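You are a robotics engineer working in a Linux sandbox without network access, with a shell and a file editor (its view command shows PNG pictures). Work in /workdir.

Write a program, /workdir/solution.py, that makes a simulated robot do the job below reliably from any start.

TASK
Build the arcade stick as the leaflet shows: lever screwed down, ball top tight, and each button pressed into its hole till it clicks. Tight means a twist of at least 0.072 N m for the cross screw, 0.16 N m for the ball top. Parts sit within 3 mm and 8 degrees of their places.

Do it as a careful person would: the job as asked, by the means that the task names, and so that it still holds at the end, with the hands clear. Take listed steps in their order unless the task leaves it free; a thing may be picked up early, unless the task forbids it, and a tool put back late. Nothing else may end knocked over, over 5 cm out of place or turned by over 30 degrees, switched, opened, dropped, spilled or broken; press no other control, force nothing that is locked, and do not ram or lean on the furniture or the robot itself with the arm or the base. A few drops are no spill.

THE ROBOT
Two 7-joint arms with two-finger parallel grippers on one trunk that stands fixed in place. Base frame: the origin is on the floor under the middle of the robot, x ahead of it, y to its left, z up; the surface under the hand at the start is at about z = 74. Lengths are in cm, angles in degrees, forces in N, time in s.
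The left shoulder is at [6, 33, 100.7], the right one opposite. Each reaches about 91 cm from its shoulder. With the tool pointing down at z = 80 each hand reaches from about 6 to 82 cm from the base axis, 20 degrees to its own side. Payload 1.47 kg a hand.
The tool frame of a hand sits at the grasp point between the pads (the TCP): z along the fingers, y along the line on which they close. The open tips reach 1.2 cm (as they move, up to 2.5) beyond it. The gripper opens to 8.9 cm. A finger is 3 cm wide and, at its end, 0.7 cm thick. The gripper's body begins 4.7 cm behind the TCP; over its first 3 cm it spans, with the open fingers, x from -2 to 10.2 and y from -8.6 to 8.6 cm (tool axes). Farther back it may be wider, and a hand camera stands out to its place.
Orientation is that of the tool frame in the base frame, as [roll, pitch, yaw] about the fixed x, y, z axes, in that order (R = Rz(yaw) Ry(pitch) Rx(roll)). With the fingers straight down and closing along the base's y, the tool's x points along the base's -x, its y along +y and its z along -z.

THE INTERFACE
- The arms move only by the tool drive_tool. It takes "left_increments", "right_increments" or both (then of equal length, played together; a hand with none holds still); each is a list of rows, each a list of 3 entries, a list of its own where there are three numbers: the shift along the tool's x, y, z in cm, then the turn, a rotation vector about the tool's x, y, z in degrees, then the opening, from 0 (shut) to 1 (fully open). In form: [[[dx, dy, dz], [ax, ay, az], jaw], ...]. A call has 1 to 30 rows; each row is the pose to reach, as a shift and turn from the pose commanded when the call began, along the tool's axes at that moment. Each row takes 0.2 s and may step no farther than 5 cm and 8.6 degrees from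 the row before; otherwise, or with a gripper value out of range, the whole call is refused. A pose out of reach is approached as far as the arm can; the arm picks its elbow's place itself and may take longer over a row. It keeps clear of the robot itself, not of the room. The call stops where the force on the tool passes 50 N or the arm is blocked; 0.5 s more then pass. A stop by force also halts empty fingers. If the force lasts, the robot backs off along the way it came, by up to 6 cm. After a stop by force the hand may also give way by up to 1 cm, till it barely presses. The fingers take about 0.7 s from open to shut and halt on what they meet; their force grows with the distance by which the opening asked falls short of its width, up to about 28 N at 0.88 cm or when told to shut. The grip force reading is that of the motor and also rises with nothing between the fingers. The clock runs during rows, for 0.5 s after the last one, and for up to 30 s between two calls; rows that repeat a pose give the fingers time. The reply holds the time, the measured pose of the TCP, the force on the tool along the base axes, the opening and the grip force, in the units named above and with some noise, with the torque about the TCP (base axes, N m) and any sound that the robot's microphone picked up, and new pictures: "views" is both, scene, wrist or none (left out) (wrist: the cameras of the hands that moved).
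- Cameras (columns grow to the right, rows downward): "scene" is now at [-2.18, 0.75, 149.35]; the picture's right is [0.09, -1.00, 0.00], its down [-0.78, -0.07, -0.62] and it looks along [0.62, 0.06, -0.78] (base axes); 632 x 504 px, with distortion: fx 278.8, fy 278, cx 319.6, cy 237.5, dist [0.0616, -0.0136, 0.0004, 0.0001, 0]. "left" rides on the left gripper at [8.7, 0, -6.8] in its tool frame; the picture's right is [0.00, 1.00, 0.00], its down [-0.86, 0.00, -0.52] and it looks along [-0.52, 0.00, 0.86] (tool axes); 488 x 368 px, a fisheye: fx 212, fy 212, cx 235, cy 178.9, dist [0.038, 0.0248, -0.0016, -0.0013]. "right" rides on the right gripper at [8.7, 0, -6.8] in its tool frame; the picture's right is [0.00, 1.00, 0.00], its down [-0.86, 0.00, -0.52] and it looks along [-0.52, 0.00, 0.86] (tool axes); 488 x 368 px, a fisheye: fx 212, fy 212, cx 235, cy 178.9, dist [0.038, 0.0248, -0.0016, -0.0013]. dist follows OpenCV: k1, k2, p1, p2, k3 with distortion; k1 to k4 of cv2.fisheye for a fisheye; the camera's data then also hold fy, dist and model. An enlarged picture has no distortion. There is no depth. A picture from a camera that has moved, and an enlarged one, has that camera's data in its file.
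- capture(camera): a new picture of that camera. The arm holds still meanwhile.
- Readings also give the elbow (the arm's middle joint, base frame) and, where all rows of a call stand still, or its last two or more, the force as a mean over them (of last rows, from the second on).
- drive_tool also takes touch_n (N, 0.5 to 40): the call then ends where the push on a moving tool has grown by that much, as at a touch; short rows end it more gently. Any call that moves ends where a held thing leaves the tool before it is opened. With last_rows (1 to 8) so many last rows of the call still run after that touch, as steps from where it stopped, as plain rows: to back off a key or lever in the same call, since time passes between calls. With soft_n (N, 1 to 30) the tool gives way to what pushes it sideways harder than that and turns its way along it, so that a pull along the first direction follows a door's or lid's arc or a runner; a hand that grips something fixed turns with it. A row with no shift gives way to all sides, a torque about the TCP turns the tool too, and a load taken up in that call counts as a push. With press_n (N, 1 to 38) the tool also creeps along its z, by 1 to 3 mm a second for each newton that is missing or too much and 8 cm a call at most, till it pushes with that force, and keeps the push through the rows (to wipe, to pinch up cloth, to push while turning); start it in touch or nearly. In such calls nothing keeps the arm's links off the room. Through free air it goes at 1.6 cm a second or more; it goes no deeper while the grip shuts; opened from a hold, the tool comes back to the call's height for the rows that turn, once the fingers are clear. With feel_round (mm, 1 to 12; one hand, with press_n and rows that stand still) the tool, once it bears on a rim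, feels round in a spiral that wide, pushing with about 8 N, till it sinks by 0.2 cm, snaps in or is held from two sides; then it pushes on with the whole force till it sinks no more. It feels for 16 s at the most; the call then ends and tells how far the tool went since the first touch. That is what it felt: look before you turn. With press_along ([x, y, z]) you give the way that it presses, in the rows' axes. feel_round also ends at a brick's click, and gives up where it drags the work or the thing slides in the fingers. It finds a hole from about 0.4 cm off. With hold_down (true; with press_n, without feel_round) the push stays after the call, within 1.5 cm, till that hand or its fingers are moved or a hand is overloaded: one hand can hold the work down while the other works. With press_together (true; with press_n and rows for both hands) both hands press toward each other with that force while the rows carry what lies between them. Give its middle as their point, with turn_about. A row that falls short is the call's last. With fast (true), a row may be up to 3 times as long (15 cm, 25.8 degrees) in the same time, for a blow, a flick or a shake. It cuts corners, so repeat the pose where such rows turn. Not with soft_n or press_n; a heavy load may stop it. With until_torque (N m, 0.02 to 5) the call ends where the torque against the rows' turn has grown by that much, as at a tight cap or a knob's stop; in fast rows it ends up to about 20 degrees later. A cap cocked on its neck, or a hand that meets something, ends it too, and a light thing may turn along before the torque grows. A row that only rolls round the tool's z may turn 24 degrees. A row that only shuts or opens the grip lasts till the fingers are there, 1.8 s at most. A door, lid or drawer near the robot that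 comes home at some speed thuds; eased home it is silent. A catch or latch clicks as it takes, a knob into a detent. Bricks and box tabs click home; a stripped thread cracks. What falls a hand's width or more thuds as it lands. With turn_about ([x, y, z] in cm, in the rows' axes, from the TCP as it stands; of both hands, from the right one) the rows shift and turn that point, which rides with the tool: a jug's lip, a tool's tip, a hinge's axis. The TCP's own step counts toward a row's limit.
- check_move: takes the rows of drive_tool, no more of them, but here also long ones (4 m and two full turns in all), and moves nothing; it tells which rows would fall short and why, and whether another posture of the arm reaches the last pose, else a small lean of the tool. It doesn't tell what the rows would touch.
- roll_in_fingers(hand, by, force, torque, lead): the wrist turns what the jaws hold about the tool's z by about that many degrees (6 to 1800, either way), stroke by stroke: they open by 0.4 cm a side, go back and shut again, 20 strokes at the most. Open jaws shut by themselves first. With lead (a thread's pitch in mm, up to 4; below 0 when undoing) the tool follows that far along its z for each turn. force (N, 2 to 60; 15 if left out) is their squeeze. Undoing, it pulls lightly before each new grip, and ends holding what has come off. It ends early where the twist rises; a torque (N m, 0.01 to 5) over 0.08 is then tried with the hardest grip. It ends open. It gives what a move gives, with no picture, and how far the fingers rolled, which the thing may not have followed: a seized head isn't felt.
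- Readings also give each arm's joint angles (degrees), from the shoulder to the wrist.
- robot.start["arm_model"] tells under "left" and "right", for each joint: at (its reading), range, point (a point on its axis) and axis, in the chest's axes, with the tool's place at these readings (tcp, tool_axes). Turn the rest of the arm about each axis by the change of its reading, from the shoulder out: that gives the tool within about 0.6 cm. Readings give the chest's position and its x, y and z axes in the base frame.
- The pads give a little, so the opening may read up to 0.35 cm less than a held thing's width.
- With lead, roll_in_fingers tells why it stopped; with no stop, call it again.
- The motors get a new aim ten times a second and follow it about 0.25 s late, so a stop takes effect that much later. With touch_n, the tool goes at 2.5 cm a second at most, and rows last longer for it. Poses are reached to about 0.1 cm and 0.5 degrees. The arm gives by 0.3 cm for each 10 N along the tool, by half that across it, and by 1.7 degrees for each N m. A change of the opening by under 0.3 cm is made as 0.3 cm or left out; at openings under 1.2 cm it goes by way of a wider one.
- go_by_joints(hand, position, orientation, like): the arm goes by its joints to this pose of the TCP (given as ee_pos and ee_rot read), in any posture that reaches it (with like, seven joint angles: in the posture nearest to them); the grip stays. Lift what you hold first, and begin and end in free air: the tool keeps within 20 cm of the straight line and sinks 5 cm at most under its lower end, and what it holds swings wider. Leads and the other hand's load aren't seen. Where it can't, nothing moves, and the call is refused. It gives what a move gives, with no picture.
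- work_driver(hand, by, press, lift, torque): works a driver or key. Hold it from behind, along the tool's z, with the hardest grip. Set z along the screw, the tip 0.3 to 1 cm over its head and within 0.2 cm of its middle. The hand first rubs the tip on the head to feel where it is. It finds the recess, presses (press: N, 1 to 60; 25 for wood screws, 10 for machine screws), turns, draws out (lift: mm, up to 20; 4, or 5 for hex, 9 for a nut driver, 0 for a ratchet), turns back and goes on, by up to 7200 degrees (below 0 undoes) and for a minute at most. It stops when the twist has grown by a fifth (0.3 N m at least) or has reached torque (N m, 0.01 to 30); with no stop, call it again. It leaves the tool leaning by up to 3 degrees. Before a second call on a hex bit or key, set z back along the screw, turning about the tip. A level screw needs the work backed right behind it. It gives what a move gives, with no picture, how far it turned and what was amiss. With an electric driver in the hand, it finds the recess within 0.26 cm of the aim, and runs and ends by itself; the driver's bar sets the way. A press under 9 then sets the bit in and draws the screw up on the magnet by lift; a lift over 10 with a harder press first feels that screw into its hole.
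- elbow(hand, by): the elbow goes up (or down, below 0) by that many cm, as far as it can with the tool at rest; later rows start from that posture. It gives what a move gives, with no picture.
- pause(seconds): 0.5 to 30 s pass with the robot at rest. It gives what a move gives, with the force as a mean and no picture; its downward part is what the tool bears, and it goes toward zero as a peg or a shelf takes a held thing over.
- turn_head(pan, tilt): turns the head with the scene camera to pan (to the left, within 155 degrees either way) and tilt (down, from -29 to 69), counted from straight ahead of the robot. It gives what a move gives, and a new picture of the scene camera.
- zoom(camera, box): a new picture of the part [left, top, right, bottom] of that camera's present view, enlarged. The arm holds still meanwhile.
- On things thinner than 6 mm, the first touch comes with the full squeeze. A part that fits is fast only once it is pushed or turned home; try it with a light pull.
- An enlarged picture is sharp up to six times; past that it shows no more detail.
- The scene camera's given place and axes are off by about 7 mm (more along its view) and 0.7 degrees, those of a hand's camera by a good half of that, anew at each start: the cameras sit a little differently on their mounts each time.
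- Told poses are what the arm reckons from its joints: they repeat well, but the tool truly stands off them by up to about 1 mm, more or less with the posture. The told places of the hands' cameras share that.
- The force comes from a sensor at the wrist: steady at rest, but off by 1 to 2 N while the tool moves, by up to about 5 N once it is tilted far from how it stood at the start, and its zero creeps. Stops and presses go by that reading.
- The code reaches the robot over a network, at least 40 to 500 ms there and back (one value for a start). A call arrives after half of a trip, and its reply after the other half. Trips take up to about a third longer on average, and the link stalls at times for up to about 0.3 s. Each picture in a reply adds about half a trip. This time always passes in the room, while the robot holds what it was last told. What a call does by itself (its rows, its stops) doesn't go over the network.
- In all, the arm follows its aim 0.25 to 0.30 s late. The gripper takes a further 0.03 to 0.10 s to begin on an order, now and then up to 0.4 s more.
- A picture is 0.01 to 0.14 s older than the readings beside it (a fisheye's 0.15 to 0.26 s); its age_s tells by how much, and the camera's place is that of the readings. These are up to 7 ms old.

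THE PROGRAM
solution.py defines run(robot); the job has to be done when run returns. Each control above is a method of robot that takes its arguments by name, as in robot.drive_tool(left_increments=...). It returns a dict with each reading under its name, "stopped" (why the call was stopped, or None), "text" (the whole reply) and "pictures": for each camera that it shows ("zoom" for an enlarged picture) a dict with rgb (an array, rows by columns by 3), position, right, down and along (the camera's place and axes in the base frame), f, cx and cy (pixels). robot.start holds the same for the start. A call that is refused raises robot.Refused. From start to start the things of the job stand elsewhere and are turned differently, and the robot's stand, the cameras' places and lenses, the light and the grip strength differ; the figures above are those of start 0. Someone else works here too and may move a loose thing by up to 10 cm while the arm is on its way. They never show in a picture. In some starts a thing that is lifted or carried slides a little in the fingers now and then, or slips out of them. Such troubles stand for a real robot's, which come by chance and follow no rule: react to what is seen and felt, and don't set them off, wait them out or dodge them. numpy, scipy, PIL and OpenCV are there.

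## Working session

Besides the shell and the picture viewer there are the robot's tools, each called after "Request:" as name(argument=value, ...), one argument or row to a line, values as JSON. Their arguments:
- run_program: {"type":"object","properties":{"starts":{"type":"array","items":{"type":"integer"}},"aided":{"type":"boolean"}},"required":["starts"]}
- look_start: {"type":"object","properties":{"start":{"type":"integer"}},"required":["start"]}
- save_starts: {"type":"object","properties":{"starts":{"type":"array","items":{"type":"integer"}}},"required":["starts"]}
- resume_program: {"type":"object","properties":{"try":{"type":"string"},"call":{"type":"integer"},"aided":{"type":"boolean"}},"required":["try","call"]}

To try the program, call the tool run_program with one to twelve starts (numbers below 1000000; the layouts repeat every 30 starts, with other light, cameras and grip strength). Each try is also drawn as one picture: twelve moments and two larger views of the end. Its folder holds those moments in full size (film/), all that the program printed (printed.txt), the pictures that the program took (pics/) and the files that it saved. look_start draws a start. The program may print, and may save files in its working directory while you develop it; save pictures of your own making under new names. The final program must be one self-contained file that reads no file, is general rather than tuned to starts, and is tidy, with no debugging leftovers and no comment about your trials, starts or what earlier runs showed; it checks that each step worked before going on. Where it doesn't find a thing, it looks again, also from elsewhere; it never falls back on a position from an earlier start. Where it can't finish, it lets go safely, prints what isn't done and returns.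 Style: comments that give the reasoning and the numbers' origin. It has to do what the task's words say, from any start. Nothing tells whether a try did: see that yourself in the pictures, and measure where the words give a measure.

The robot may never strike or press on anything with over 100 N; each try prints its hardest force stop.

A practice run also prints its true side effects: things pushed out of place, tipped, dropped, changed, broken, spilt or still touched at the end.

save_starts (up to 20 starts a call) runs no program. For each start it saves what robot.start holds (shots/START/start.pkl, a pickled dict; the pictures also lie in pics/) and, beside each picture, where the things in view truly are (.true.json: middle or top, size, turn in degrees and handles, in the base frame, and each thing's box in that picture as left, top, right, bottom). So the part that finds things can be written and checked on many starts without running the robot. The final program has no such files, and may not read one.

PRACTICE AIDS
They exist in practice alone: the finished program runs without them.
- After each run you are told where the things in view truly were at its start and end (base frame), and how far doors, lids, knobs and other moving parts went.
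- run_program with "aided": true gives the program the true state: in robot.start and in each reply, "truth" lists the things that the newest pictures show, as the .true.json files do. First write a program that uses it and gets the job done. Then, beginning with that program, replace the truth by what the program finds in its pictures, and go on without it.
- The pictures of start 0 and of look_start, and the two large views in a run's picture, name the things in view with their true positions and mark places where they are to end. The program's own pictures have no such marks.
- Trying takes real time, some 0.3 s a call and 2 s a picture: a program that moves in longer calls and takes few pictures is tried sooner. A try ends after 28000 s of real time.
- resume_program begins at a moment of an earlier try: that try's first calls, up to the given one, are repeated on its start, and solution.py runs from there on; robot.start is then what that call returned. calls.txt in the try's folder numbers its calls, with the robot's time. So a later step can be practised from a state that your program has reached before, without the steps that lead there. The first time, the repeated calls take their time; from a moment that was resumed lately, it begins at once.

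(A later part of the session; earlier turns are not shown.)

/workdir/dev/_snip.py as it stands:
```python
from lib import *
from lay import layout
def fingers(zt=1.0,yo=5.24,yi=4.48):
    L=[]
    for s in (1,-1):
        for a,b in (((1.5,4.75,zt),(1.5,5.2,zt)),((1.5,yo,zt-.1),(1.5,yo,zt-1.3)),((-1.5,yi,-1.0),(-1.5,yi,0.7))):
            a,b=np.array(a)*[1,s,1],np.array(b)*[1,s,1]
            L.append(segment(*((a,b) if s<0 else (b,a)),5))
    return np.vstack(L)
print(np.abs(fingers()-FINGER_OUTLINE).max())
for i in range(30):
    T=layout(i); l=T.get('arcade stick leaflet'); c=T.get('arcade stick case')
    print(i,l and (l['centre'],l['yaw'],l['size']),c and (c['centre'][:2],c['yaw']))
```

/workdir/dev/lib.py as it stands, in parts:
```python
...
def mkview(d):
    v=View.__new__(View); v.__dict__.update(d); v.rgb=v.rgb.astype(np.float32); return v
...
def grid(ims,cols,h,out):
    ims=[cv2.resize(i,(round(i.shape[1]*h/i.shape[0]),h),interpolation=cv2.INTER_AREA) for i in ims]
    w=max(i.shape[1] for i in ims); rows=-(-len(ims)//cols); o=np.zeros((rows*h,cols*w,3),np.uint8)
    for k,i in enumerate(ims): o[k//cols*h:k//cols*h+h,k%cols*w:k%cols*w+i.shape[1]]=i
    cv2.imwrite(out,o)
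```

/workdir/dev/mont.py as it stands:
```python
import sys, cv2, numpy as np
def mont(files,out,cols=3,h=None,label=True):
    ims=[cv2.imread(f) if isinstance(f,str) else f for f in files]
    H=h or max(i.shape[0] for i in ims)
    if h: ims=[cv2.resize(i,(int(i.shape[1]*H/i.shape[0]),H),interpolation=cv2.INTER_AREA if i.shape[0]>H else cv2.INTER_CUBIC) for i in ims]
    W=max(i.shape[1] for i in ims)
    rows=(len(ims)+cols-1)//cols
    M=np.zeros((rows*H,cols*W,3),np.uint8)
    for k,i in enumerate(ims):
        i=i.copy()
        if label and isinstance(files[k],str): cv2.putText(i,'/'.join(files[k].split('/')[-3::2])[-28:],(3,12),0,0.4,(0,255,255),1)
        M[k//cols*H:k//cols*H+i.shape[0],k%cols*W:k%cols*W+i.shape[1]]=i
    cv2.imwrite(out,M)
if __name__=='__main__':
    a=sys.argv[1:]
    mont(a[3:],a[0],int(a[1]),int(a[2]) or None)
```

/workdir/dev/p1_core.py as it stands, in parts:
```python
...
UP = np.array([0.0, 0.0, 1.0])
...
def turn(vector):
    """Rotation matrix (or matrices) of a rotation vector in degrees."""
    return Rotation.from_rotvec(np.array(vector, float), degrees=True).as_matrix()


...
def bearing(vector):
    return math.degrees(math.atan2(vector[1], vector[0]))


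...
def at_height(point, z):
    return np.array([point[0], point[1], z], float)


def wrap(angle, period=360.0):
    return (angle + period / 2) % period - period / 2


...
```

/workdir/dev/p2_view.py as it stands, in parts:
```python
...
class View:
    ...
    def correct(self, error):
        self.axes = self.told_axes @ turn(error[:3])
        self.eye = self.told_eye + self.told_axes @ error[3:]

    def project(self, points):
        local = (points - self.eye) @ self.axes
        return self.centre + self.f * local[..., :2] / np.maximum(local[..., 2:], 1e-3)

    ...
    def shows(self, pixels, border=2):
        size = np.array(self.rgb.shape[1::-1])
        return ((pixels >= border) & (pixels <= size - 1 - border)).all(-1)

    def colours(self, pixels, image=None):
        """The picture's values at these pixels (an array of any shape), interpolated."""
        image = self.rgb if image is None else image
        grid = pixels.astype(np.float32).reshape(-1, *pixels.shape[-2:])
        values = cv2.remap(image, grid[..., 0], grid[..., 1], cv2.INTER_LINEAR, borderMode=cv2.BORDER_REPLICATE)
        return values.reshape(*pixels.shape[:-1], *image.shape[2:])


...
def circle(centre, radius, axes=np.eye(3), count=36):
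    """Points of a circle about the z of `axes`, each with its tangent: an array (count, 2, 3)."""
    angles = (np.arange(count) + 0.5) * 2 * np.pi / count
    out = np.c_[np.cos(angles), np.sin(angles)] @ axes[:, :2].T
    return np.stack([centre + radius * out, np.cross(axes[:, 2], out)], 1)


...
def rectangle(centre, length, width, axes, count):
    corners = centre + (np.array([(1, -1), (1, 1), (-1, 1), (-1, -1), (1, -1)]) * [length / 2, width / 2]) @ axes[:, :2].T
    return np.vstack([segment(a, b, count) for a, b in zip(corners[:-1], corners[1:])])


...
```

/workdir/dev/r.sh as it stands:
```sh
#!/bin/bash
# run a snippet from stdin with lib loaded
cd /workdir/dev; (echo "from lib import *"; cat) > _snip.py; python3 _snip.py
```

Request:
run_program(
  starts=[36,37,38,39,40,41,42,43,44,45,46,47],
  aided=true,
)

```text
start 36: the program ran to its end; ended at 153 s after 78 calls; force stops 0; side effects: none; picture: runs/024_start36/film.png
truly, at the start (base frame, cm): arcade stick case middle [52.2, -1.6, 76.6], turned 90.0 degrees; joystick lever middle [59.8, 28.4, 77.7], turned -103.0 degrees; dust washer middle [72.3, 20.3, 76.9], turned -83.0 degrees; cross screw middle [56.3, 22.3, 74.3], turned 51.0 degrees; ball top middle [69.1, -1.3, 75.7], turned -24.0 degrees; pink push button middle [54.7, -43.0, 75.6], turned -35.0 degrees; white push button middle [58.5, -37.3, 75.6], turned -105.0 degrees; green push button middle [64.0, -42.4, 75.6], turned -180.0 degrees; blue push button middle [76.3, -34.4, 75.6], turned -23.0 degrees; red push button middle [67.8, -20.8, 75.6], turned -70.0 degrees; grey push button middle [37.4, -45.1, 75.6], turned 67.0 degrees; orange push button middle [73.0, -14.2, 75.6], turned -130.0 degrees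; yellow push button middle [39.5, -23.8, 75.6], turned -66.0 degrees; electric cross screwdriver middle [46.9, 25.2, 89.9], turned -108.0 degrees; way bar (green end pushed in: it drives in; red: o middle [46.5, 25.4, 84.8], slid to 0.5 (shut -0.5, open 0.5); electric cross screwdriver shaft middle [47.0, 25.2, 79.5], turned to -0.0 degrees (shut 0.0, open 360.0)
truly, at the end (base frame, cm): arcade stick case middle [52.2, -1.6, 76.6], turned 90.0 degrees; joystick lever middle [59.8, 28.4, 77.7], turned -103.0 degrees; dust washer middle [72.3, 20.3, 76.9], turned -83.0 degrees; cross screw middle [77.6, 6.4, 74.3], turned 68.0 degrees; ball top middle [69.1, -1.3, 75.7], turned -24.0 degrees; pink push button middle [54.7, -43.0, 75.6], turned -35.0 degrees; white push button middle [58.5, -37.3, 75.6], turned -105.0 degrees; green push button middle [64.0, -42.4, 75.6], turned -180.0 degrees; blue push button middle [76.3, -34.4, 75.6], turned -23.0 degrees; red push button middle [67.8, -20.8, 75.6], turned -70.0 degrees; grey push button middle [37.4, -45.1, 75.6], turned 67.0 degrees; orange push button middle [73.0, -14.2, 75.6], turned -130.0 degrees; yellow push button middle [39.5, -23.8, 75.6], turned -66.0 degrees; electric cross screwdriver middle [46.9, 25.2, 89.9], turned -108.0 degrees; way bar (green end pushed in: it drives in; red: o middle [46.5, 25.4, 84.8], slid to 0.5 (shut -0.5, open 0.5); electric cross screwdriver shaft middle [47.0, 25.2, 79.5], turned to -0.0 degrees (shut 0.0, open 360.0)
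truly, parts that move: way bar (green end pushed in: it drives in; red: o slides from -5 (shut) to 5 (open) mm: 5 at the start, 5 to 5 on the way, 5 at the end; electric cross screwdriver shaft turns from 0 (shut) to 360 (open) degrees: -0 at the start, -0 to -0 on the way, -0 at the end

start 37: the program ran to its end; ended at 158 s after 78 calls; force stops 0; side effects: none; picture: runs/024_start37/film.png
truly, at the start (base frame, cm): arcade stick case middle [59.9, -8.0, 76.6], turned -91.0 degrees; joystick lever middle [43.0, 11.3, 77.7], turned 30.0 degrees; dust washer middle [71.3, 21.7, 76.9], turned -93.0 degrees; ball top middle [78.3, 25.1, 75.7], turned 144.0 degrees; pink push button middle [44.3, -5.8, 75.6], turned -46.0 degrees; white push button middle [41.2, -28.4, 75.6], turned 172.0 degrees; green push button middle [56.1, -29.8, 75.6], turned -57.0 degrees; blue push button middle [73.8, -28.6, 75.6], turned -62.0 degrees; red push button middle [35.9, -21.2, 75.6], turned 143.0 degrees; grey push button middle [41.3, -39.9, 75.6], turned 122.0 degrees; orange push button middle [44.2, -19.1, 75.6], turned -152.0 degrees; yellow push button middle [62.1, -40.5, 75.6], turned -101.0 degrees; electric cross screwdriver middle [55.8, 29.1, 89.9], turned -77.0 degrees; way bar (green end pushed in: it drives in; red: o middle [55.3, 29.0, 84.8], slid to 0.5 (shut -0.5, open 0.5); electric cross screwdriver shaft middle [55.9, 29.2, 79.5], turned to -0.0 degrees (shut 0.0, open 360.0); tool block middle [55.9, 29.2, 77.5], turned -77.0 degrees
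truly, at the end (base frame, cm): arcade stick case middle [59.9, -8.0, 76.6], turned -91.0 degrees; joystick lever middle [43.0, 11.3, 77.7], turned 30.0 degrees; dust washer middle [71.3, 21.7, 76.9], turned -93.0 degrees; cross screw middle [61.6, 15.8, 74.3], turned -171.0 degrees; cross screw middle [75.1, -1.5, 74.3], turned 140.0 degrees; ball top middle [78.3, 25.1, 75.7], turned 144.0 degrees; pink push button middle [44.3, -5.8, 75.6], turned -46.0 degrees; white push button middle [41.2, -28.4, 75.6], turned 172.0 degrees; green push button middle [56.1, -29.8, 75.6], turned -57.0 degrees; blue push button middle [73.8, -28.6, 75.6], turned -62.0 degrees; red push button middle [35.9, -21.2, 75.6], turned 143.0 degrees; grey push button middle [41.3, -39.9, 75.6], turned 122.0 degrees; orange push button middle [44.2, -19.1, 75.6], turned -152.0 degrees; yellow push button middle [62.1, -40.5, 75.6], turned -101.0 degrees; electric cross screwdriver middle [55.8, 29.1, 89.9], turned -77.0 degrees; way bar (green end pushed in: it drives in; red: o middle [55.3, 29.0, 84.8], slid to 0.5 (shut -0.5, open 0.5)
truly, parts that move: way bar (green end pushed in: it drives in; red: o slides from -5 (shut) to 5 (open) mm: 5 at the start, 5 to 5 on the way, 5 at the end; electric cross screwdriver shaft turns from 0 (shut) to 360 (open) degrees: -0 at the start, -0 to -0 on the way, -0 at the end

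start 38: the program ran to its end; ended at 144 s after 77 calls; force stops 0; side effects: none; picture: runs/024_start38/film.png
truly, at the start (base frame, cm): arcade stick case middle [55.7, -9.4, 76.6], turned -175.0 degrees; joystick lever middle [50.6, 9.4, 77.7], turned -136.0 degrees; dust washer middle [70.3, 17.7, 76.9], turned -97.0 degrees; ball top middle [74.5, 29.3, 75.7], turned 150.0 degrees; pink push button middle [60.8, -32.0, 75.6], turned 64.0 degrees; white push button middle [54.3, -24.4, 75.6], turned -42.0 degrees; green push button middle [54.8, -37.1, 75.6], turned 21.0 degrees; blue push button middle [71.2, -30.0, 75.6], turned 122.0 degrees; red push button middle [58.7, -57.8, 75.6], turned -174.0 degrees; grey push button middle [55.5, -51.7, 75.6], turned 37.0 degrees; orange push button middle [72.8, -43.1, 75.6], turned 161.0 degrees; yellow push button middle [66.7, -23.2, 75.6], turned -83.0 degrees; electric cross screwdriver middle [55.0, 23.4, 89.9], turned -71.0 degrees; way bar (green end pushed in: it drives in; red: o middle [54.6, 23.3, 84.8], slid to 0.5 (shut -0.5, open 0.5); electric cross screwdriver shaft middle [55.1, 23.4, 79.5], turned to -0.0 degrees (shut 0.0, open 360.0); tool block middle [55.1, 23.5, 77.5], turned -71.0 degrees
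truly, at the end (base frame, cm): arcade stick case middle [55.7, -9.4, 76.6], turned -175.0 degrees; joystick lever middle [50.6, 9.4, 77.7], turned -136.0 degrees; dust washer middle [70.3, 17.7, 76.9], turned -97.0 degrees; cross screw middle [59.1, 7.9, 74.4], turned 26.0 degrees; cross screw middle [63.7, 33.8, 74.3], turned 52.0 degrees; ball top middle [74.5, 29.3, 75.7], turned 150.0 degrees; pink push button middle [60.8, -32.0, 75.6], turned 64.0 degrees; white push button middle [54.3, -24.4, 75.6], turned -42.0 degrees; green push button middle [54.8, -37.1, 75.6], turned 21.0 degrees; blue push button middle [71.2, -30.0, 75.6], turned 122.0 degrees; red push button middle [58.7, -57.8, 75.6], turned -174.0 degrees; grey push button middle [55.5, -51.7, 75.6], turned 37.0 degrees; orange push button middle [72.8, -43.1, 75.6], turned 161.0 degrees; yellow push button middle [66.7, -23.2, 75.6], turned -83.0 degrees; electric cross screwdriver middle [55.0, 23.4, 89.9], turned -71.0 degrees; way bar (green end pushed in: it drives in; red: o middle [54.6, 23.3, 84.8], slid to 0.5 (shut -0.5, open 0.5)
truly, parts that move: way bar (green end pushed in: it drives in; red: o slides from -5 (shut) to 5 (open) mm: 5 at the start, 5 to 5 on the way, 5 at the end; electric cross screwdriver shaft turns from 0 (shut) to 360 (open) degrees: -0 at the start, -0 to -0 on the way, -0 at the end

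start 39: the program ran to its end; ended at 137 s after 77 calls; force stops 0; side effects: none; picture: runs/024_start39/film.png
truly, at the start (base frame, cm): arcade stick case middle [48.4, -5.8, 76.6], turned -176.0 degrees; joystick lever middle [76.3, -1.4, 77.7], turned -97.0 degrees; dust washer middle [72.0, 20.4, 76.9], turned -100.0 degrees; cross screw middle [59.3, 16.9, 74.3], turned 158.0 degrees; ball top middle [61.8, 12.4, 75.7], turned 158.0 degrees; pink push button middle [65.7, -20.2, 75.6], turned 110.0 degrees; white push button middle [52.8, -35.8, 75.6], turned -67.0 degrees; green push button middle [41.7, -26.9, 75.6], turned 167.0 degrees; blue push button middle [47.6, -46.1, 75.6], turned -33.0 degrees; red push button middle [73.8, -44.0, 75.6], turned -14.0 degrees; grey push button middle [75.1, -29.4, 75.6], turned -20.0 degrees; orange push button middle [51.9, -25.6, 75.6], turned 53.0 degrees; yellow push button middle [47.2, -32.6, 75.6], turned 97.0 degrees; electric cross screwdriver middle [56.6, 35.7, 89.9], turned -57.0 degrees; way bar (green end pushed in: it drives in; red: o middle [56.2, 35.5, 84.8], slid to 0.5 (shut -0.5, open 0.5); tool block middle [56.7, 35.8, 77.5], turned -57.0 degrees
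truly, at the end (base frame, cm): arcade stick case middle [48.4, -5.8, 76.6], turned -176.0 degrees; joystick lever middle [76.3, -1.4, 77.7], turned -97.0 degrees; dust washer middle [72.0, 20.4, 76.9], turned -100.0 degrees; cross screw middle [59.3, 16.9, 74.3], turned 158.0 degrees; cross screw middle [64.9, 19.6, 74.3], turned 70.0 degrees; ball top middle [61.8, 12.4, 75.7], turned 158.0 degrees; pink push button middle [65.7, -20.2, 75.6], turned 110.0 degrees; white push button middle [52.8, -35.8, 75.6], turned -67.0 degrees; green push button middle [41.7, -26.9, 75.6], turned 167.0 degrees; blue push button middle [47.6, -46.1, 75.6], turned -33.0 degrees; red push button middle [73.8, -44.0, 75.6], turned -14.0 degrees; grey push button middle [75.1, -29.4, 75.6], turned -20.0 degrees; orange push button middle [51.9, -25.6, 75.6], turned 53.0 degrees; yellow push button middle [47.2, -32.6, 75.6], turned 97.0 degrees; electric cross screwdriver middle [56.6, 35.7, 89.9], turned -57.0 degrees; way bar (green end pushed in: it drives in; red: o middle [56.2, 35.5, 84.8], slid to 0.5 (shut -0.5, open 0.5)
truly, parts that move: way bar (green end pushed in: it drives in; red: o slides from -5 (shut) to 5 (open) mm: 5 at the start, 5 to 5 on the way, 5 at the end; electric cross screwdriver shaft turns from 0 (shut) to 360 (open) degrees: -0 at the start, -0 to -0 on the way, -0 at the end

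start 40: the program ran to its end; ended at 135 s after 77 calls; force stops 0; side effects: none; picture: runs/024_start40/film.png
truly, at the start (base frame, cm): arcade stick case middle [52.9, -5.6, 76.6], turned -109.0 degrees; joystick lever middle [53.6, 21.2, 77.7], turned 152.0 degrees; dust washer middle [75.9, 22.0, 76.9], turned -78.0 degrees; ball top middle [74.5, 34.7, 75.6], turned 37.0 degrees; pink push button middle [37.9, -32.7, 75.6], turned -60.0 degrees; white push button middle [48.0, -30.5, 75.6], turned 48.0 degrees; green push button middle [67.2, -35.1, 75.6], turned -30.0 degrees; blue push button middle [64.3, -26.3, 75.6], turned 92.0 degrees; red push button middle [57.1, -42.9, 75.6], turned 107.0 degrees; grey push button middle [72.8, -26.9, 75.6], turned -121.0 degrees; orange push button middle [58.9, -50.6, 75.6], turned -6.0 degrees; yellow push button middle [54.1, -27.6, 75.6], turned 17.0 degrees; electric cross screwdriver middle [51.4, 34.7, 89.9], turned -105.0 degrees; way bar (green end pushed in: it drives in; red: o middle [50.9, 34.8, 84.8], slid to 0.5 (shut -0.5, open 0.5); electric cross screwdriver shaft middle [51.4, 34.7, 79.5], turned to -0.0 degrees (shut 0.0, open 360.0)
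truly, at the end (base frame, cm): arcade stick case middle [52.9, -5.6, 76.6], turned -109.0 degrees; joystick lever middle [53.6, 21.2, 77.7], turned 152.0 degrees; dust washer middle [75.9, 22.0, 76.9], turned -78.0 degrees; cross screw middle [75.7, -7.0, 74.3], turned 12.0 degrees; cross screw middle [61.8, 16.1, 74.3], turned -172.0 degrees; ball top middle [74.5, 34.7, 75.6], turned 37.0 degrees; pink push button middle [37.9, -32.7, 75.6], turned -60.0 degrees; white push button middle [48.0, -30.5, 75.6], turned 48.0 degrees; green push button middle [67.2, -35.1, 75.6], turned -30.0 degrees; blue push button middle [64.3, -26.3, 75.6], turned 92.0 degrees; red push button middle [57.1, -42.9, 75.6], turned 107.0 degrees; grey push button middle [72.8, -26.9, 75.6], turned -121.0 degrees; orange push button middle [58.9, -50.6, 75.6], turned -6.0 degrees; yellow push button middle [54.1, -27.6, 75.6], turned 17.0 degrees; electric cross screwdriver middle [51.4, 34.7, 89.9], turned -105.0 degrees; way bar (green end pushed in: it drives in; red: o middle [50.9, 34.8, 84.8], slid to 0.5 (shut -0.5, open 0.5)
truly, parts that move: way bar (green end pushed in: it drives in; red: o slides from -5 (shut) to 5 (open) mm: 5 at the start, 5 to 5 on the way, 5 at the end; electric cross screwdriver shaft turns from 0 (shut) to 360 (open) degrees: -0 at the start, -0 to -0 on the way, -0 at the end

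start 41: the program ran to its end; ended at 142 s after 80 calls; force stops 0; side effects: none; picture: runs/024_start41/film.png
truly, at the start (base frame, cm): arcade stick case middle [71.5, 3.1, 76.6], turned 89.0 degrees; joystick lever middle [56.2, 3.2, 77.7], turned -169.0 degrees; dust washer middle [68.9, 33.5, 76.9], turned -67.0 degrees; cross screw middle [48.4, 12.7, 74.3], turned 139.0 degrees; ball top middle [78.8, 42.4, 75.7], turned -23.0 degrees; pink push button middle [65.8, -18.9, 75.6], turned -169.0 degrees; white push button middle [52.6, -33.6, 75.6], turned 16.0 degrees; green push button middle [64.9, -30.5, 75.6], turned -149.0 degrees; blue push button middle [49.6, -14.7, 75.6], turned 70.0 degrees; red push button middle [78.5, -20.0, 75.6], turned 175.0 degrees; grey push button middle [68.0, -40.1, 75.6], turned -154.0 degrees; orange push button middle [55.5, -15.2, 75.6], turned -124.0 degrees; yellow push button middle [51.5, -22.6, 75.6], turned 122.0 degrees; electric cross screwdriver middle [54.5, 32.4, 89.9], turned -61.0 degrees; way bar (green end pushed in: it drives in; red: o middle [54.1, 32.2, 84.8], slid to 0.5 (shut -0.5, open 0.5); tool block middle [54.6, 32.5, 77.5], turned -61.0 degrees
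truly, at the end (base frame, cm): arcade stick case middle [71.5, 3.1, 76.6], turned 89.0 degrees; joystick lever middle [56.2, 3.2, 77.7], turned -169.0 degrees; dust washer middle [68.9, 33.5, 76.9], turned -67.0 degrees; cross screw middle [68.4, 44.2, 74.4], turned -123.0 degrees; cross screw middle [48.4, 12.7, 74.3], turned 139.0 degrees; ball top middle [78.8, 42.4, 75.7], turned -23.0 degrees; pink push button middle [65.8, -18.9, 75.6], turned -169.0 degrees; white push button middle [52.6, -33.6, 75.6], turned 16.0 degrees; green push button middle [64.9, -30.5, 75.6], turned -149.0 degrees; blue push button middle [49.6, -14.7, 75.6], turned 70.0 degrees; red push button middle [78.5, -20.0, 75.6], turned 175.0 degrees; grey push button middle [68.0, -40.1, 75.6], turned -154.0 degrees; orange push button middle [55.5, -15.2, 75.6], turned -124.0 degrees; yellow push button middle [51.5, -22.6, 75.6], turned 122.0 degrees; electric cross screwdriver middle [54.5, 32.4, 89.9], turned -61.0 degrees; way bar (green end pushed in: it drives in; red: o middle [54.1, 32.2, 84.8], slid to 0.5 (shut -0.5, open 0.5)
truly, parts that move: way bar (green end pushed in: it drives in; red: o slides from -5 (shut) to 5 (open) mm: 5 at the start, 5 to 5 on the way, 5 at the end; electric cross screwdriver shaft turns from 0 (shut) to 360 (open) degrees: -0 at the start, -0 to -0 on the way, -0 at the end

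start 42: the program ran to its end; ended at 134 s after 77 calls; force stops 0; side effects: none; picture: runs/024_start42/film.png
truly, at the start (base frame, cm): arcade stick case middle [62.5, -2.0, 76.6], turned -90.0 degrees; joystick lever middle [46.3, 18.8, 77.7], turned 116.0 degrees; dust washer middle [73.0, 25.6, 76.9], turned -94.0 degrees; ball top middle [69.1, 39.5, 75.7], turned -13.0 degrees; pink push button middle [46.9, -23.1, 75.6], turned -132.0 degrees; white push button middle [53.7, -38.2, 75.6], turned 47.0 degrees; green push button middle [73.6, -45.3, 75.6], turned -120.0 degrees; blue push button middle [69.0, -29.2, 75.6], turned -179.0 degrees; red push button middle [79.8, -22.4, 75.6], turned 118.0 degrees; grey push button middle [62.1, -30.5, 75.6], turned -119.0 degrees; orange push button middle [45.2, -6.4, 75.6], turned 18.0 degrees; yellow push button middle [53.1, -21.0, 75.6], turned 159.0 degrees; electric cross screwdriver middle [49.5, 33.2, 89.9], turned -83.0 degrees; way bar (green end pushed in: it drives in; red: o middle [49.0, 33.2, 84.8], slid to 0.5 (shut -0.5, open 0.5); electric cross screwdriver shaft middle [49.6, 33.2, 79.5], turned to -0.0 degrees (shut 0.0, open 360.0); tool block middle [49.6, 33.2, 77.5], turned -83.0 degrees
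truly, at the end (base frame, cm): arcade stick case middle [62.5, -2.0, 76.6], turned -90.0 degrees; joystick lever middle [46.3, 18.8, 77.7], turned 116.0 degrees; dust washer middle [73.0, 25.6, 76.9], turned -94.0 degrees; cross screw middle [77.9, -3.9, 74.3], turned 154.0 degrees; cross screw middle [79.9, 0.0, 74.4], turned 56.0 degrees; ball top middle [69.1, 39.5, 75.7], turned -13.0 degrees; pink push button middle [46.9, -23.1, 75.6], turned -132.0 degrees; white push button middle [53.7, -38.2, 75.6], turned 47.0 degrees; green push button middle [73.6, -45.3, 75.6], turned -120.0 degrees; blue push button middle [69.0, -29.2, 75.6], turned -179.0 degrees; red push button middle [79.8, -22.4, 75.6], turned 118.0 degrees; grey push button middle [62.1, -30.5, 75.6], turned -119.0 degrees; orange push button middle [45.2, -6.4, 75.6], turned 18.0 degrees; yellow push button middle [53.1, -21.0, 75.6], turned 159.0 degrees; electric cross screwdriver middle [49.5, 33.2, 89.9], turned -83.0 degrees; way bar (green end pushed in: it drives in; red: o middle [49.0, 33.2, 84.8], slid to 0.5 (shut -0.5, open 0.5)
truly, parts that move: way bar (green end pushed in: it drives in; red: o slides from -5 (shut) to 5 (open) mm: 5 at the start, 5 to 5 on the way, 5 at the end; electric cross screwdriver shaft turns from 0 (shut) to 360 (open) degrees: -0 at the start, -0 to -0 on the way, -0 at the end

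start 43: the program ran to its end; ended at 166 s after 79 calls; force stops 0; side effects: none; picture: runs/024_start43/film.png
truly, at the start (base frame, cm): arcade stick case middle [62.8, -1.9, 76.6], turned -90.0 degrees; joystick lever middle [41.9, 14.5, 77.7], turned 142.0 degrees; dust washer middle [70.7, 27.1, 76.9], turned -111.0 degrees; ball top middle [76.3, 38.5, 75.7], turned -71.0 degrees; pink push button middle [53.2, -24.1, 75.6], turned -97.0 degrees; white push button middle [62.4, -30.4, 75.6], turned -47.0 degrees; green push button middle [47.4, -8.6, 75.6], turned 92.0 degrees; blue push button middle [77.5, -26.3, 75.6], turned 31.0 degrees; red push button middle [42.0, -28.6, 75.6], turned 129.0 degrees; grey push button middle [69.4, -22.5, 75.6], turned 4.0 degrees; orange push button middle [43.5, -3.2, 75.6], turned -6.0 degrees; yellow push button middle [70.3, -38.6, 75.6], turned -32.0 degrees; electric cross screwdriver middle [53.5, 29.8, 89.9], turned -72.0 degrees; way bar (green end pushed in: it drives in; red: o middle [53.1, 29.7, 84.8], slid to 0.5 (shut -0.5, open 0.5); electric cross screwdriver shaft middle [53.6, 29.9, 79.5], turned to -0.0 degrees (shut 0.0, open 360.0); tool block middle [53.6, 29.9, 77.5], turned -72.0 degrees
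truly, at the end (base frame, cm): arcade stick case middle [62.8, -1.9, 76.6], turned -90.0 degrees; joystick lever middle [41.9, 14.5, 77.7], turned 142.0 degrees; dust washer middle [70.7, 27.1, 76.9], turned -111.0 degrees; cross screw middle [49.0, 1.2, 74.3], turned 167.0 degrees; ball top middle [76.3, 38.5, 75.7], turned -71.0 degrees; pink push button middle [53.2, -24.1, 75.6], turned -97.0 degrees; white push button middle [62.4, -30.4, 75.6], turned -47.0 degrees; green push button middle [47.4, -8.6, 75.6], turned 92.0 degrees; blue push button middle [77.5, -26.3, 75.6], turned 31.0 degrees; red push button middle [42.0, -28.6, 75.6], turned 129.0 degrees; grey push button middle [69.4, -22.5, 75.6], turned 4.0 degrees; orange push button middle [43.5, -3.2, 75.6], turned -6.0 degrees; yellow push button middle [70.3, -38.6, 75.6], turned -32.0 degrees; electric cross screwdriver middle [53.5, 29.8, 89.9], turned -72.0 degrees; way bar (green end pushed in: it drives in; red: o middle [53.1, 29.7, 84.8], slid to 0.5 (shut -0.5, open 0.5); electric cross screwdriver shaft middle [53.6, 29.9, 79.5], turned to -0.0 degrees (shut 0.0, open 360.0)
truly, parts that move: way bar (green end pushed in: it drives in; red: o slides from -5 (shut) to 5 (open) mm: 5 at the start, 5 to 5 on the way, 5 at the end; electric cross screwdriver shaft turns from 0 (shut) to 360 (open) degrees: -0 at the start, -0 to -0 on the way, -0 at the end

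start 44: the program ran to its end; ended at 146 s after 80 calls; force stops 0; side effects: none; picture: runs/024_start44/film.png
truly, at the start (base frame, cm): arcade stick case middle [63.3, 17.6, 76.6], turned -90.0 degrees; joystick lever middle [46.7, 16.6, 77.7], turned -173.0 degrees; dust washer middle [69.5, 48.5, 76.9], turned -84.0 degrees; ball top middle [76.9, 38.9, 75.7], turned -159.0 degrees; pink push button middle [57.8, -23.2, 75.6], turned -48.0 degrees; white push button middle [45.6, 7.9, 75.6], turned 172.0 degrees; green push button middle [60.8, -3.8, 75.6], turned -13.0 degrees; blue push button middle [73.0, -4.0, 75.6], turned -97.0 degrees; red push button middle [65.3, -12.4, 75.6], turned 166.0 degrees; grey push button middle [82.4, -5.1, 75.6], turned 119.0 degrees; orange push button middle [36.1, 4.3, 75.6], turned -17.0 degrees; yellow push button middle [47.0, -4.8, 75.6], turned -135.0 degrees; electric cross screwdriver middle [55.5, 40.2, 89.9], turned -80.0 degrees; way bar (green end pushed in: it drives in; red: o middle [55.1, 40.1, 84.8], slid to 0.5 (shut -0.5, open 0.5); electric cross screwdriver shaft middle [55.6, 40.2, 79.5], turned to -0.0 degrees (shut 0.0, open 360.0); tool block middle [55.6, 40.2, 77.5], turned -80.0 degrees
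truly, at the end (base frame, cm): arcade stick case middle [63.3, 17.6, 76.6], turned -90.0 degrees; joystick lever middle [46.7, 16.6, 77.7], turned -173.0 degrees; cross screw middle [77.4, 29.4, 74.3], turned 51.0 degrees; ball top middle [76.9, 38.9, 75.7], turned -159.0 degrees; pink push button middle [57.8, -23.2, 75.6], turned -48.0 degrees; white push button middle [45.6, 7.9, 75.6], turned 172.0 degrees; green push button middle [60.8, -3.8, 75.6], turned -13.0 degrees; blue push button middle [73.0, -4.0, 75.6], turned -97.0 degrees; red push button middle [65.3, -12.4, 75.6], turned 166.0 degrees; grey push button middle [82.4, -5.1, 75.6], turned 119.0 degrees; orange push button middle [36.1, 4.3, 75.6], turned -17.0 degrees; yellow push button middle [47.0, -4.8, 75.6], turned -135.0 degrees; electric cross screwdriver middle [55.5, 40.2, 89.9], turned -80.0 degrees; way bar (green end pushed in: it drives in; red: o middle [55.1, 40.1, 84.8], slid to 0.5 (shut -0.5, open 0.5); electric cross screwdriver shaft middle [55.6, 40.2, 79.5], turned to -0.0 degrees (shut 0.0, open 360.0); tool block middle [55.6, 40.2, 77.5], turned -80.0 degrees
truly, parts that move: way bar (green end pushed in: it drives in; red: o slides from -5 (shut) to 5 (open) mm: 5 at the start, 5 to 5 on the way, 5 at the end; electric cross screwdriver shaft turns from 0 (shut) to 360 (open) degrees: -0 at the start, -0 to -0 on the way, -0 at the end

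start 45: the program ran to its end; ended at 153 s after 82 calls; force stops 0; side effects: none; picture: runs/024_start45/film.png
truly, at the start (base frame, cm): arcade stick case middle [69.2, -3.9, 76.6], turned 91.0 degrees; joystick lever middle [48.3, 10.8, 77.7], turned 94.0 degrees; dust washer middle [74.8, 26.7, 76.9], turned -94.0 degrees; ball top middle [74.8, 38.1, 75.6], turned 139.0 degrees; pink push button middle [45.5, -0.8, 75.6], turned -108.0 degrees; white push button middle [64.2, -30.5, 75.6], turned -67.0 degrees; green push button middle [73.9, -41.7, 75.6], turned 17.0 degrees; blue push button middle [49.9, -12.5, 75.6], turned 145.0 degrees; red push button middle [45.5, -46.0, 75.6], turned 65.0 degrees; grey push button middle [37.7, -21.7, 75.6], turned -153.0 degrees; orange push button middle [55.0, 2.3, 75.6], turned -115.0 degrees; yellow push button middle [39.5, -27.4, 75.6], turned -38.0 degrees; electric cross screwdriver middle [54.2, 31.5, 89.9], turned -108.0 degrees; way bar (green end pushed in: it drives in; red: o middle [53.8, 31.7, 84.8], slid to 0.5 (shut -0.5, open 0.5); electric cross screwdriver shaft middle [54.3, 31.5, 79.5], turned to -0.0 degrees (shut 0.0, open 360.0); tool block middle [54.3, 31.5, 77.5], turned -108.0 degrees
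truly, at the end (base frame, cm): arcade stick case middle [69.2, -3.9, 76.6], turned 91.0 degrees; joystick lever middle [48.3, 10.8, 77.7], turned 94.0 degrees; dust washer middle [74.8, 26.7, 76.9], turned -94.0 degrees; cross screw middle [56.7, 14.4, 74.4], turned -152.0 degrees; cross screw middle [60.5, 20.3, 74.3], turned 104.0 degrees; ball top middle [74.8, 38.1, 75.6], turned 139.0 degrees; pink push button middle [45.5, -0.8, 75.6], turned -108.0 degrees; white push button middle [64.2, -30.5, 75.6], turned -67.0 degrees; green push button middle [73.9, -41.7, 75.6], turned 17.0 degrees; blue push button middle [49.9, -12.5, 75.6], turned 145.0 degrees; red push button middle [45.5, -46.0, 75.6], turned 65.0 degrees; grey push button middle [37.7, -21.7, 75.6], turned -153.0 degrees; orange push button middle [55.0, 2.3, 75.6], turned -115.0 degrees; yellow push button middle [39.5, -27.4, 75.6], turned -38.0 degrees; electric cross screwdriver middle [54.2, 31.5, 89.9], turned -108.0 degrees; way bar (green end pushed in: it drives in; red: o middle [53.8, 31.7, 84.8], slid to 0.5 (shut -0.5, open 0.5)
truly, parts that move: way bar (green end pushed in: it drives in; red: o slides from -5 (shut) to 5 (open) mm: 5 at the start, 5 to 5 on the way, 5 at the end; electric cross screwdriver shaft turns from 0 (shut) to 360 (open) degrees: -0 at the start, -0 to -0 on the way, -0 at the end

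start 46: the program ran to its end; ended at 133 s after 79 calls; force stops 0; side effects: none; picture: runs/024_start46/film.png
truly, at the start (base frame, cm): arcade stick case middle [62.5, -2.0, 76.6], turned -90.0 degrees; joystick lever middle [55.4, 19.1, 77.7], turned -178.0 degrees; dust washer middle [81.9, 23.8, 76.9], turned -53.0 degrees; ball top middle [72.7, 39.1, 75.7], turned 21.0 degrees; pink push button middle [62.0, -24.6, 75.6], turned -2.0 degrees; white push button middle [66.4, -34.4, 75.6], turned 131.0 degrees; green push button middle [42.8, 0.1, 75.6], turned -41.0 degrees; blue push button middle [46.6, 10.5, 75.6], turned 169.0 degrees; red push button middle [75.5, -31.2, 75.6], turned -147.0 degrees; grey push button middle [42.3, -18.9, 75.6], turned -45.0 degrees; orange push button middle [76.7, 4.0, 75.6], turned -12.0 degrees; yellow push button middle [46.7, -33.0, 75.6], turned 73.0 degrees; electric cross screwdriver middle [56.8, 35.9, 89.9], turned -117.0 degrees; way bar (green end pushed in: it drives in; red: o middle [56.4, 36.1, 84.8], slid to 0.5 (shut -0.5, open 0.5); electric cross screwdriver shaft middle [56.9, 35.8, 79.5], turned to -0.0 degrees (shut 0.0, open 360.0); tool block middle [56.9, 35.8, 77.5], turned -117.0 degrees
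truly, at the end (base frame, cm): arcade stick case middle [62.5, -2.0, 76.6], turned -90.0 degrees; joystick lever middle [55.4, 19.1, 77.7], turned -178.0 degrees; dust washer middle [81.9, 23.8, 76.9], turned -53.0 degrees; cross screw middle [70.2, 23.9, 74.3], turned 175.0 degrees; cross screw middle [62.9, 15.2, 74.4], turned 16.0 degrees; ball top middle [72.7, 39.1, 75.7], turned 21.0 degrees; pink push button middle [62.0, -24.6, 75.6], turned -2.0 degrees; white push button middle [66.4, -34.4, 75.6], turned 131.0 degrees; green push button middle [42.8, 0.1, 75.6], turned -41.0 degrees; blue push button middle [46.6, 10.5, 75.6], turned 169.0 degrees; red push button middle [75.5, -31.2, 75.6], turned -147.0 degrees; grey push button middle [42.3, -18.9, 75.6], turned -45.0 degrees; orange push button middle [76.7, 4.0, 75.6], turned -12.0 degrees; yellow push button middle [46.7, -33.0, 75.6], turned 73.0 degrees; electric cross screwdriver middle [56.8, 35.9, 89.9], turned -117.0 degrees; way bar (green end pushed in: it drives in; red: o middle [56.4, 36.1, 84.8], slid to 0.5 (shut -0.5, open 0.5)
truly, parts that move: way bar (green end pushed in: it drives in; red: o slides from -5 (shut) to 5 (open) mm: 5 at the start, 5 to 5 on the way, 5 at the end; electric cross screwdriver shaft turns from 0 (shut) to 360 (open) degrees: -0 at the start, -0 to -0 on the way, -0 at the end

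start 47: the program ran to its end; ended at 166 s after 81 calls; force stops 0; side effects: none; picture: runs/024_start47/film.png
truly, at the start (base frame, cm): arcade stick case middle [67.5, 13.0, 76.6], turned -90.0 degrees; joystick lever middle [50.9, 24.9, 77.7], turned 64.0 degrees; dust washer middle [75.0, 40.9, 76.9], turned -90.0 degrees; cross screw middle [55.5, 39.2, 74.3], turned 149.0 degrees; ball top middle [81.5, 44.5, 75.7], turned -99.0 degrees; pink push button middle [52.1, -8.8, 75.6], turned -73.0 degrees; white push button middle [53.6, -26.6, 75.6], turned 180.0 degrees; green push button middle [49.7, -2.6, 75.6], turned 158.0 degrees; blue push button middle [66.8, -26.2, 75.6], turned -164.0 degrees; red push button middle [69.4, -19.4, 75.6], turned 130.0 degrees; grey push button middle [81.6, 0.5, 75.6], turned 46.0 degrees; orange push button middle [76.2, -17.3, 75.6], turned -34.0 degrees; yellow push button middle [60.3, -7.0, 75.6], turned 85.0 degrees; electric cross screwdriver middle [65.3, 38.0, 89.9], turned -116.0 degrees; way bar (green end pushed in: it drives in; red: o middle [64.9, 38.2, 84.8], slid to 0.5 (shut -0.5, open 0.5)
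truly, at the end (base frame, cm): arcade stick case middle [67.5, 13.0, 76.6], turned -90.0 degrees; joystick lever middle [50.9, 24.9, 77.7], turned 64.0 degrees; dust washer middle [75.0, 40.9, 76.9], turned -90.0 degrees; cross screw middle [79.6, 23.6, 74.3], turned 138.0 degrees; pink push button middle [52.1, -8.8, 75.6], turned -73.0 degrees; white push button middle [53.6, -26.6, 75.6], turned 180.0 degrees; green push button middle [49.7, -2.6, 75.6], turned 158.0 degrees; blue push button middle [66.8, -26.2, 75.6], turned -164.0 degrees; red push button middle [69.4, -19.4, 75.6], turned 130.0 degrees; grey push button middle [81.6, 0.5, 75.6], turned 46.0 degrees; orange push button middle [76.2, -17.3, 75.6], turned -34.0 degrees; yellow push button middle [60.3, -7.0, 75.6], turned 85.0 degrees; electric cross screwdriver middle [65.3, 38.0, 89.9], turned -116.0 degrees; way bar (green end pushed in: it drives in; red: o middle [64.9, 38.2, 84.8], slid to 0.5 (shut -0.5, open 0.5)
truly, parts that move: way bar (green end pushed in: it drives in; red: o slides from -5 (shut) to 5 (open) mm: 5 at the start, 5 to 5 on the way, 5 at the end; electric cross screwdriver shaft turns from 0 (shut) to 360 (open) degrees: -0 at the start, -0 to -0 on the way, -0 at the end
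```

```bash
cd /workdir/dev
cat > ds.py <<'E'
from lib import *
STARTS=list(range(30,48))
def load(s,tags=('wide',),correct=True):
    D,T,SC,ERR=pickle.load(open(glob.glob(f'/workdir/runs/02[34]_start{s}/data.pkl')[0],'rb'))
    out=[]
    for t,h,d in D:
        if t in tags:
            v=mkview(d); v.hand=h; v.tag=t
            v.correct(ERR[h][1] if h and correct else np.zeros(6))
            if s==31 and h and correct: v.correct(np.array({'right':[-0.32,0.19,-0.41,0.51,-0.02,-0.23],'left':[-0.09,-0.02,-0.31,0.27,0.18,0.4]}[h]))
            out.append(v)
    return out,T,SC,ERR
E
./r.sh <<'E'
from ds import *
from collections import defaultdict
S=defaultdict(list); ims=[]
for s in STARTS:
    V,T,SC,ERR=load(s,('wide','leaflet'))
    l=T['arcade stick leaflet']; c=T['arcade stick case']
    print(s,l['centre'],l['yaw'],l['size'],len(SC),[(np.abs(e[0][0][:2]-c['centre'][:2]).max().round(2),round(wrap(bearing(e[0][1][:,0])-c['yaw']),1)) for e in ERR.values()], 'rack',T['screw holder']['centre'][:2],T['screw holder']['yaw'])
    for v in V:
        if v.tag=='leaflet':
            A=turn(l['yaw']*UP); P=np.array(l['centre'])
            u,w=np.meshgrid(np.arange(-23,23,.12),np.arange(16,-16,-.12))
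            up=A@[0,math.sin(math.radians(27)),math.cos(math.radians(27))]
            ims.append(v.colours(v.project(P+u[...,None]*A[:,0]+w[...,None]*up)).astype(np.uint8)[:,:,::-1]); continue
        tab=np.median(v.rgb.reshape(-1,3),0)
        for n,x in T.items():
            if n=='screws' or 'size' not in x: continue
            P=np.array(x['centre']); A=turn(x['yaw']*UP)
            if 'button' in n: pts=circle(at_height(P,77.1),.7,count=12)[:,0]
            elif n=='ball top': pts=circle(at_height(P,75.7),1.1,count=12)[:,0]
            elif n=='dust washer': pts=circle(at_height(P,77),1.2,count=12)[:,0]
            elif n=='screw holder': pts=rectangle(at_height(P,75.6),14,3,A,3)[:,0]
            elif n=='tool block': pts=rectangle(at_height(P,81),9,5.5,A,3)[:,0]
            elif n=='joystick lever': pts=circle(at_height(P,77.4),.7,count=12)[:,0]
            elif n=='arcade stick case': pts=circle(at_height(P,79.2)-7.7*A[:,0],4.5,count=12)[:,0]
            else: continue
            px=v.project(pts)
            if v.shows(px,10).all(): S[n].append(np.log((np.median(v.colours(px[None])[0],0)+10)/(tab+10)))
for n,a in S.items():
    a=np.array(a); f=np.c_[a.mean(1),a[:,0]-a[:,1],a[:,2]-a[:,1]]
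    print(n[:14].ljust(14),len(a),np.median(f,0).round(2),np.percentile(f,5,0).round(2),np.percentile(f,95,0).round(2))
grid(ims,5,267,'/tmp/a.png')
E
```

```text
30 [92.4, 19.5, 87.3] -97.0 [42.0, 19.3, 26.5] 2 [(np.float64(0.19), -0.4), (np.float64(0.13), -0.3)] rack [72.4, 34.4] -77.0
31 [94.2, 9.7, 87.3] -91.0 [42.0, 19.3, 26.5] 2 [(np.float64(0.09), -1.4), (np.float64(0.12), 0.8)] rack [78.3, 32.2] -77.0
32 [90.5, 5.0, 87.3] -89.0 [42.0, 19.3, 26.5] 2 [(np.float64(0.25), 0.3), (np.float64(0.17), 0.0)] rack [60.6, 34.1] -92.0
33 [93.6, 10.0, 87.3] -90.0 [42.0, 19.3, 26.5] 2 [(np.float64(0.1), -0.4), (np.float64(0.18), -0.1)] rack [65.8, 33.8] -88.0
34 [90.3, -1.9, 87.3] -88.0 [42.0, 19.3, 26.5] 2 [(np.float64(0.2), -0.2), (np.float64(0.2), -0.4)] rack [69.7, 21.6] -97.0
35 [90.3, -4.3, 87.3] -93.0 [42.0, 19.3, 26.5] 2 [(np.float64(0.13), 0.1), (np.float64(0.12), 0.1)] rack [68.0, 20.2] -88.0
36 [93.7, -6.6, 87.3] -95.0 [42.0, 19.3, 26.5] 2 [(np.float64(0.13), 0.1), (np.float64(0.29), -0.0)] rack [72.5, 18.9] -83.0
37 [92.4, -16.2, 87.3] -80.0 [42.0, 19.3, 26.5] 2 [(np.float64(0.15), -0.3), (np.float64(0.16), -0.5)] rack [71.2, 20.3] -93.0
38 [90.2, -13.3, 87.3] -95.0 [42.0, 19.3, 26.5] 2 [(np.float64(0.26), 0.3), (np.float64(0.37), 0.2)] rack [70.1, 16.3] -97.0
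39 [94.9, -1.0, 87.3] -95.0 [42.0, 19.3, 26.5] 2 [(np.float64(0.22), -0.2), (np.float64(0.1), -0.4)] rack [71.8, 19.0] -100.0
40 [93.1, 9.4, 87.3] -91.0 [42.0, 19.3, 26.5] 2 [(np.float64(0.0), -0.7), (np.float64(0.06), -0.6)] rack [76.2, 20.7] -78.0
41 [97.8, 1.6, 87.3] -86.0 [42.0, 19.3, 26.5] 2 [(np.float64(0.11), -0.0), (np.float64(0.31), 0.4)] rack [69.4, 32.2] -67.0
42 [93.7, 3.0, 87.3] -88.0 [42.0, 19.3, 26.5] 2 [(np.float64(0.16), -0.2), (np.float64(0.1), -0.5)] rack [72.9, 24.2] -94.0
43 [92.8, -1.3, 87.3] -92.0 [42.0, 19.3, 26.5] 2 [(np.float64(0.08), 0.2), (np.float64(0.12), 0.3)] rack [70.2, 25.8] -111.0
44 [92.1, 26.8, 87.3] -89.0 [42.0, 19.3, 26.5] 2 [(np.float64(0.18), -0.6), (np.float64(0.07), -0.5)] rack [69.6, 47.1] -84.0Traceback (most recent call last):
  File "/workdir/dev/_snip.py", line 8, in <module>
    print(s,l['centre'],l['yaw'],l['size'],len(SC),[(np.abs(e[0][0][:2]-c['centre'][:2]).max().round(2),round(wrap(bearing(e[0][1][:,0])-c['yaw']),1)) for e in ERR.values()], 'rack',T['screw holder']['centre'][:2],T['screw holder']['yaw'])
                                                                                                                                                                                      ~^^^^^^^^^^^^^^^^
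KeyError: 'screw holder'
```

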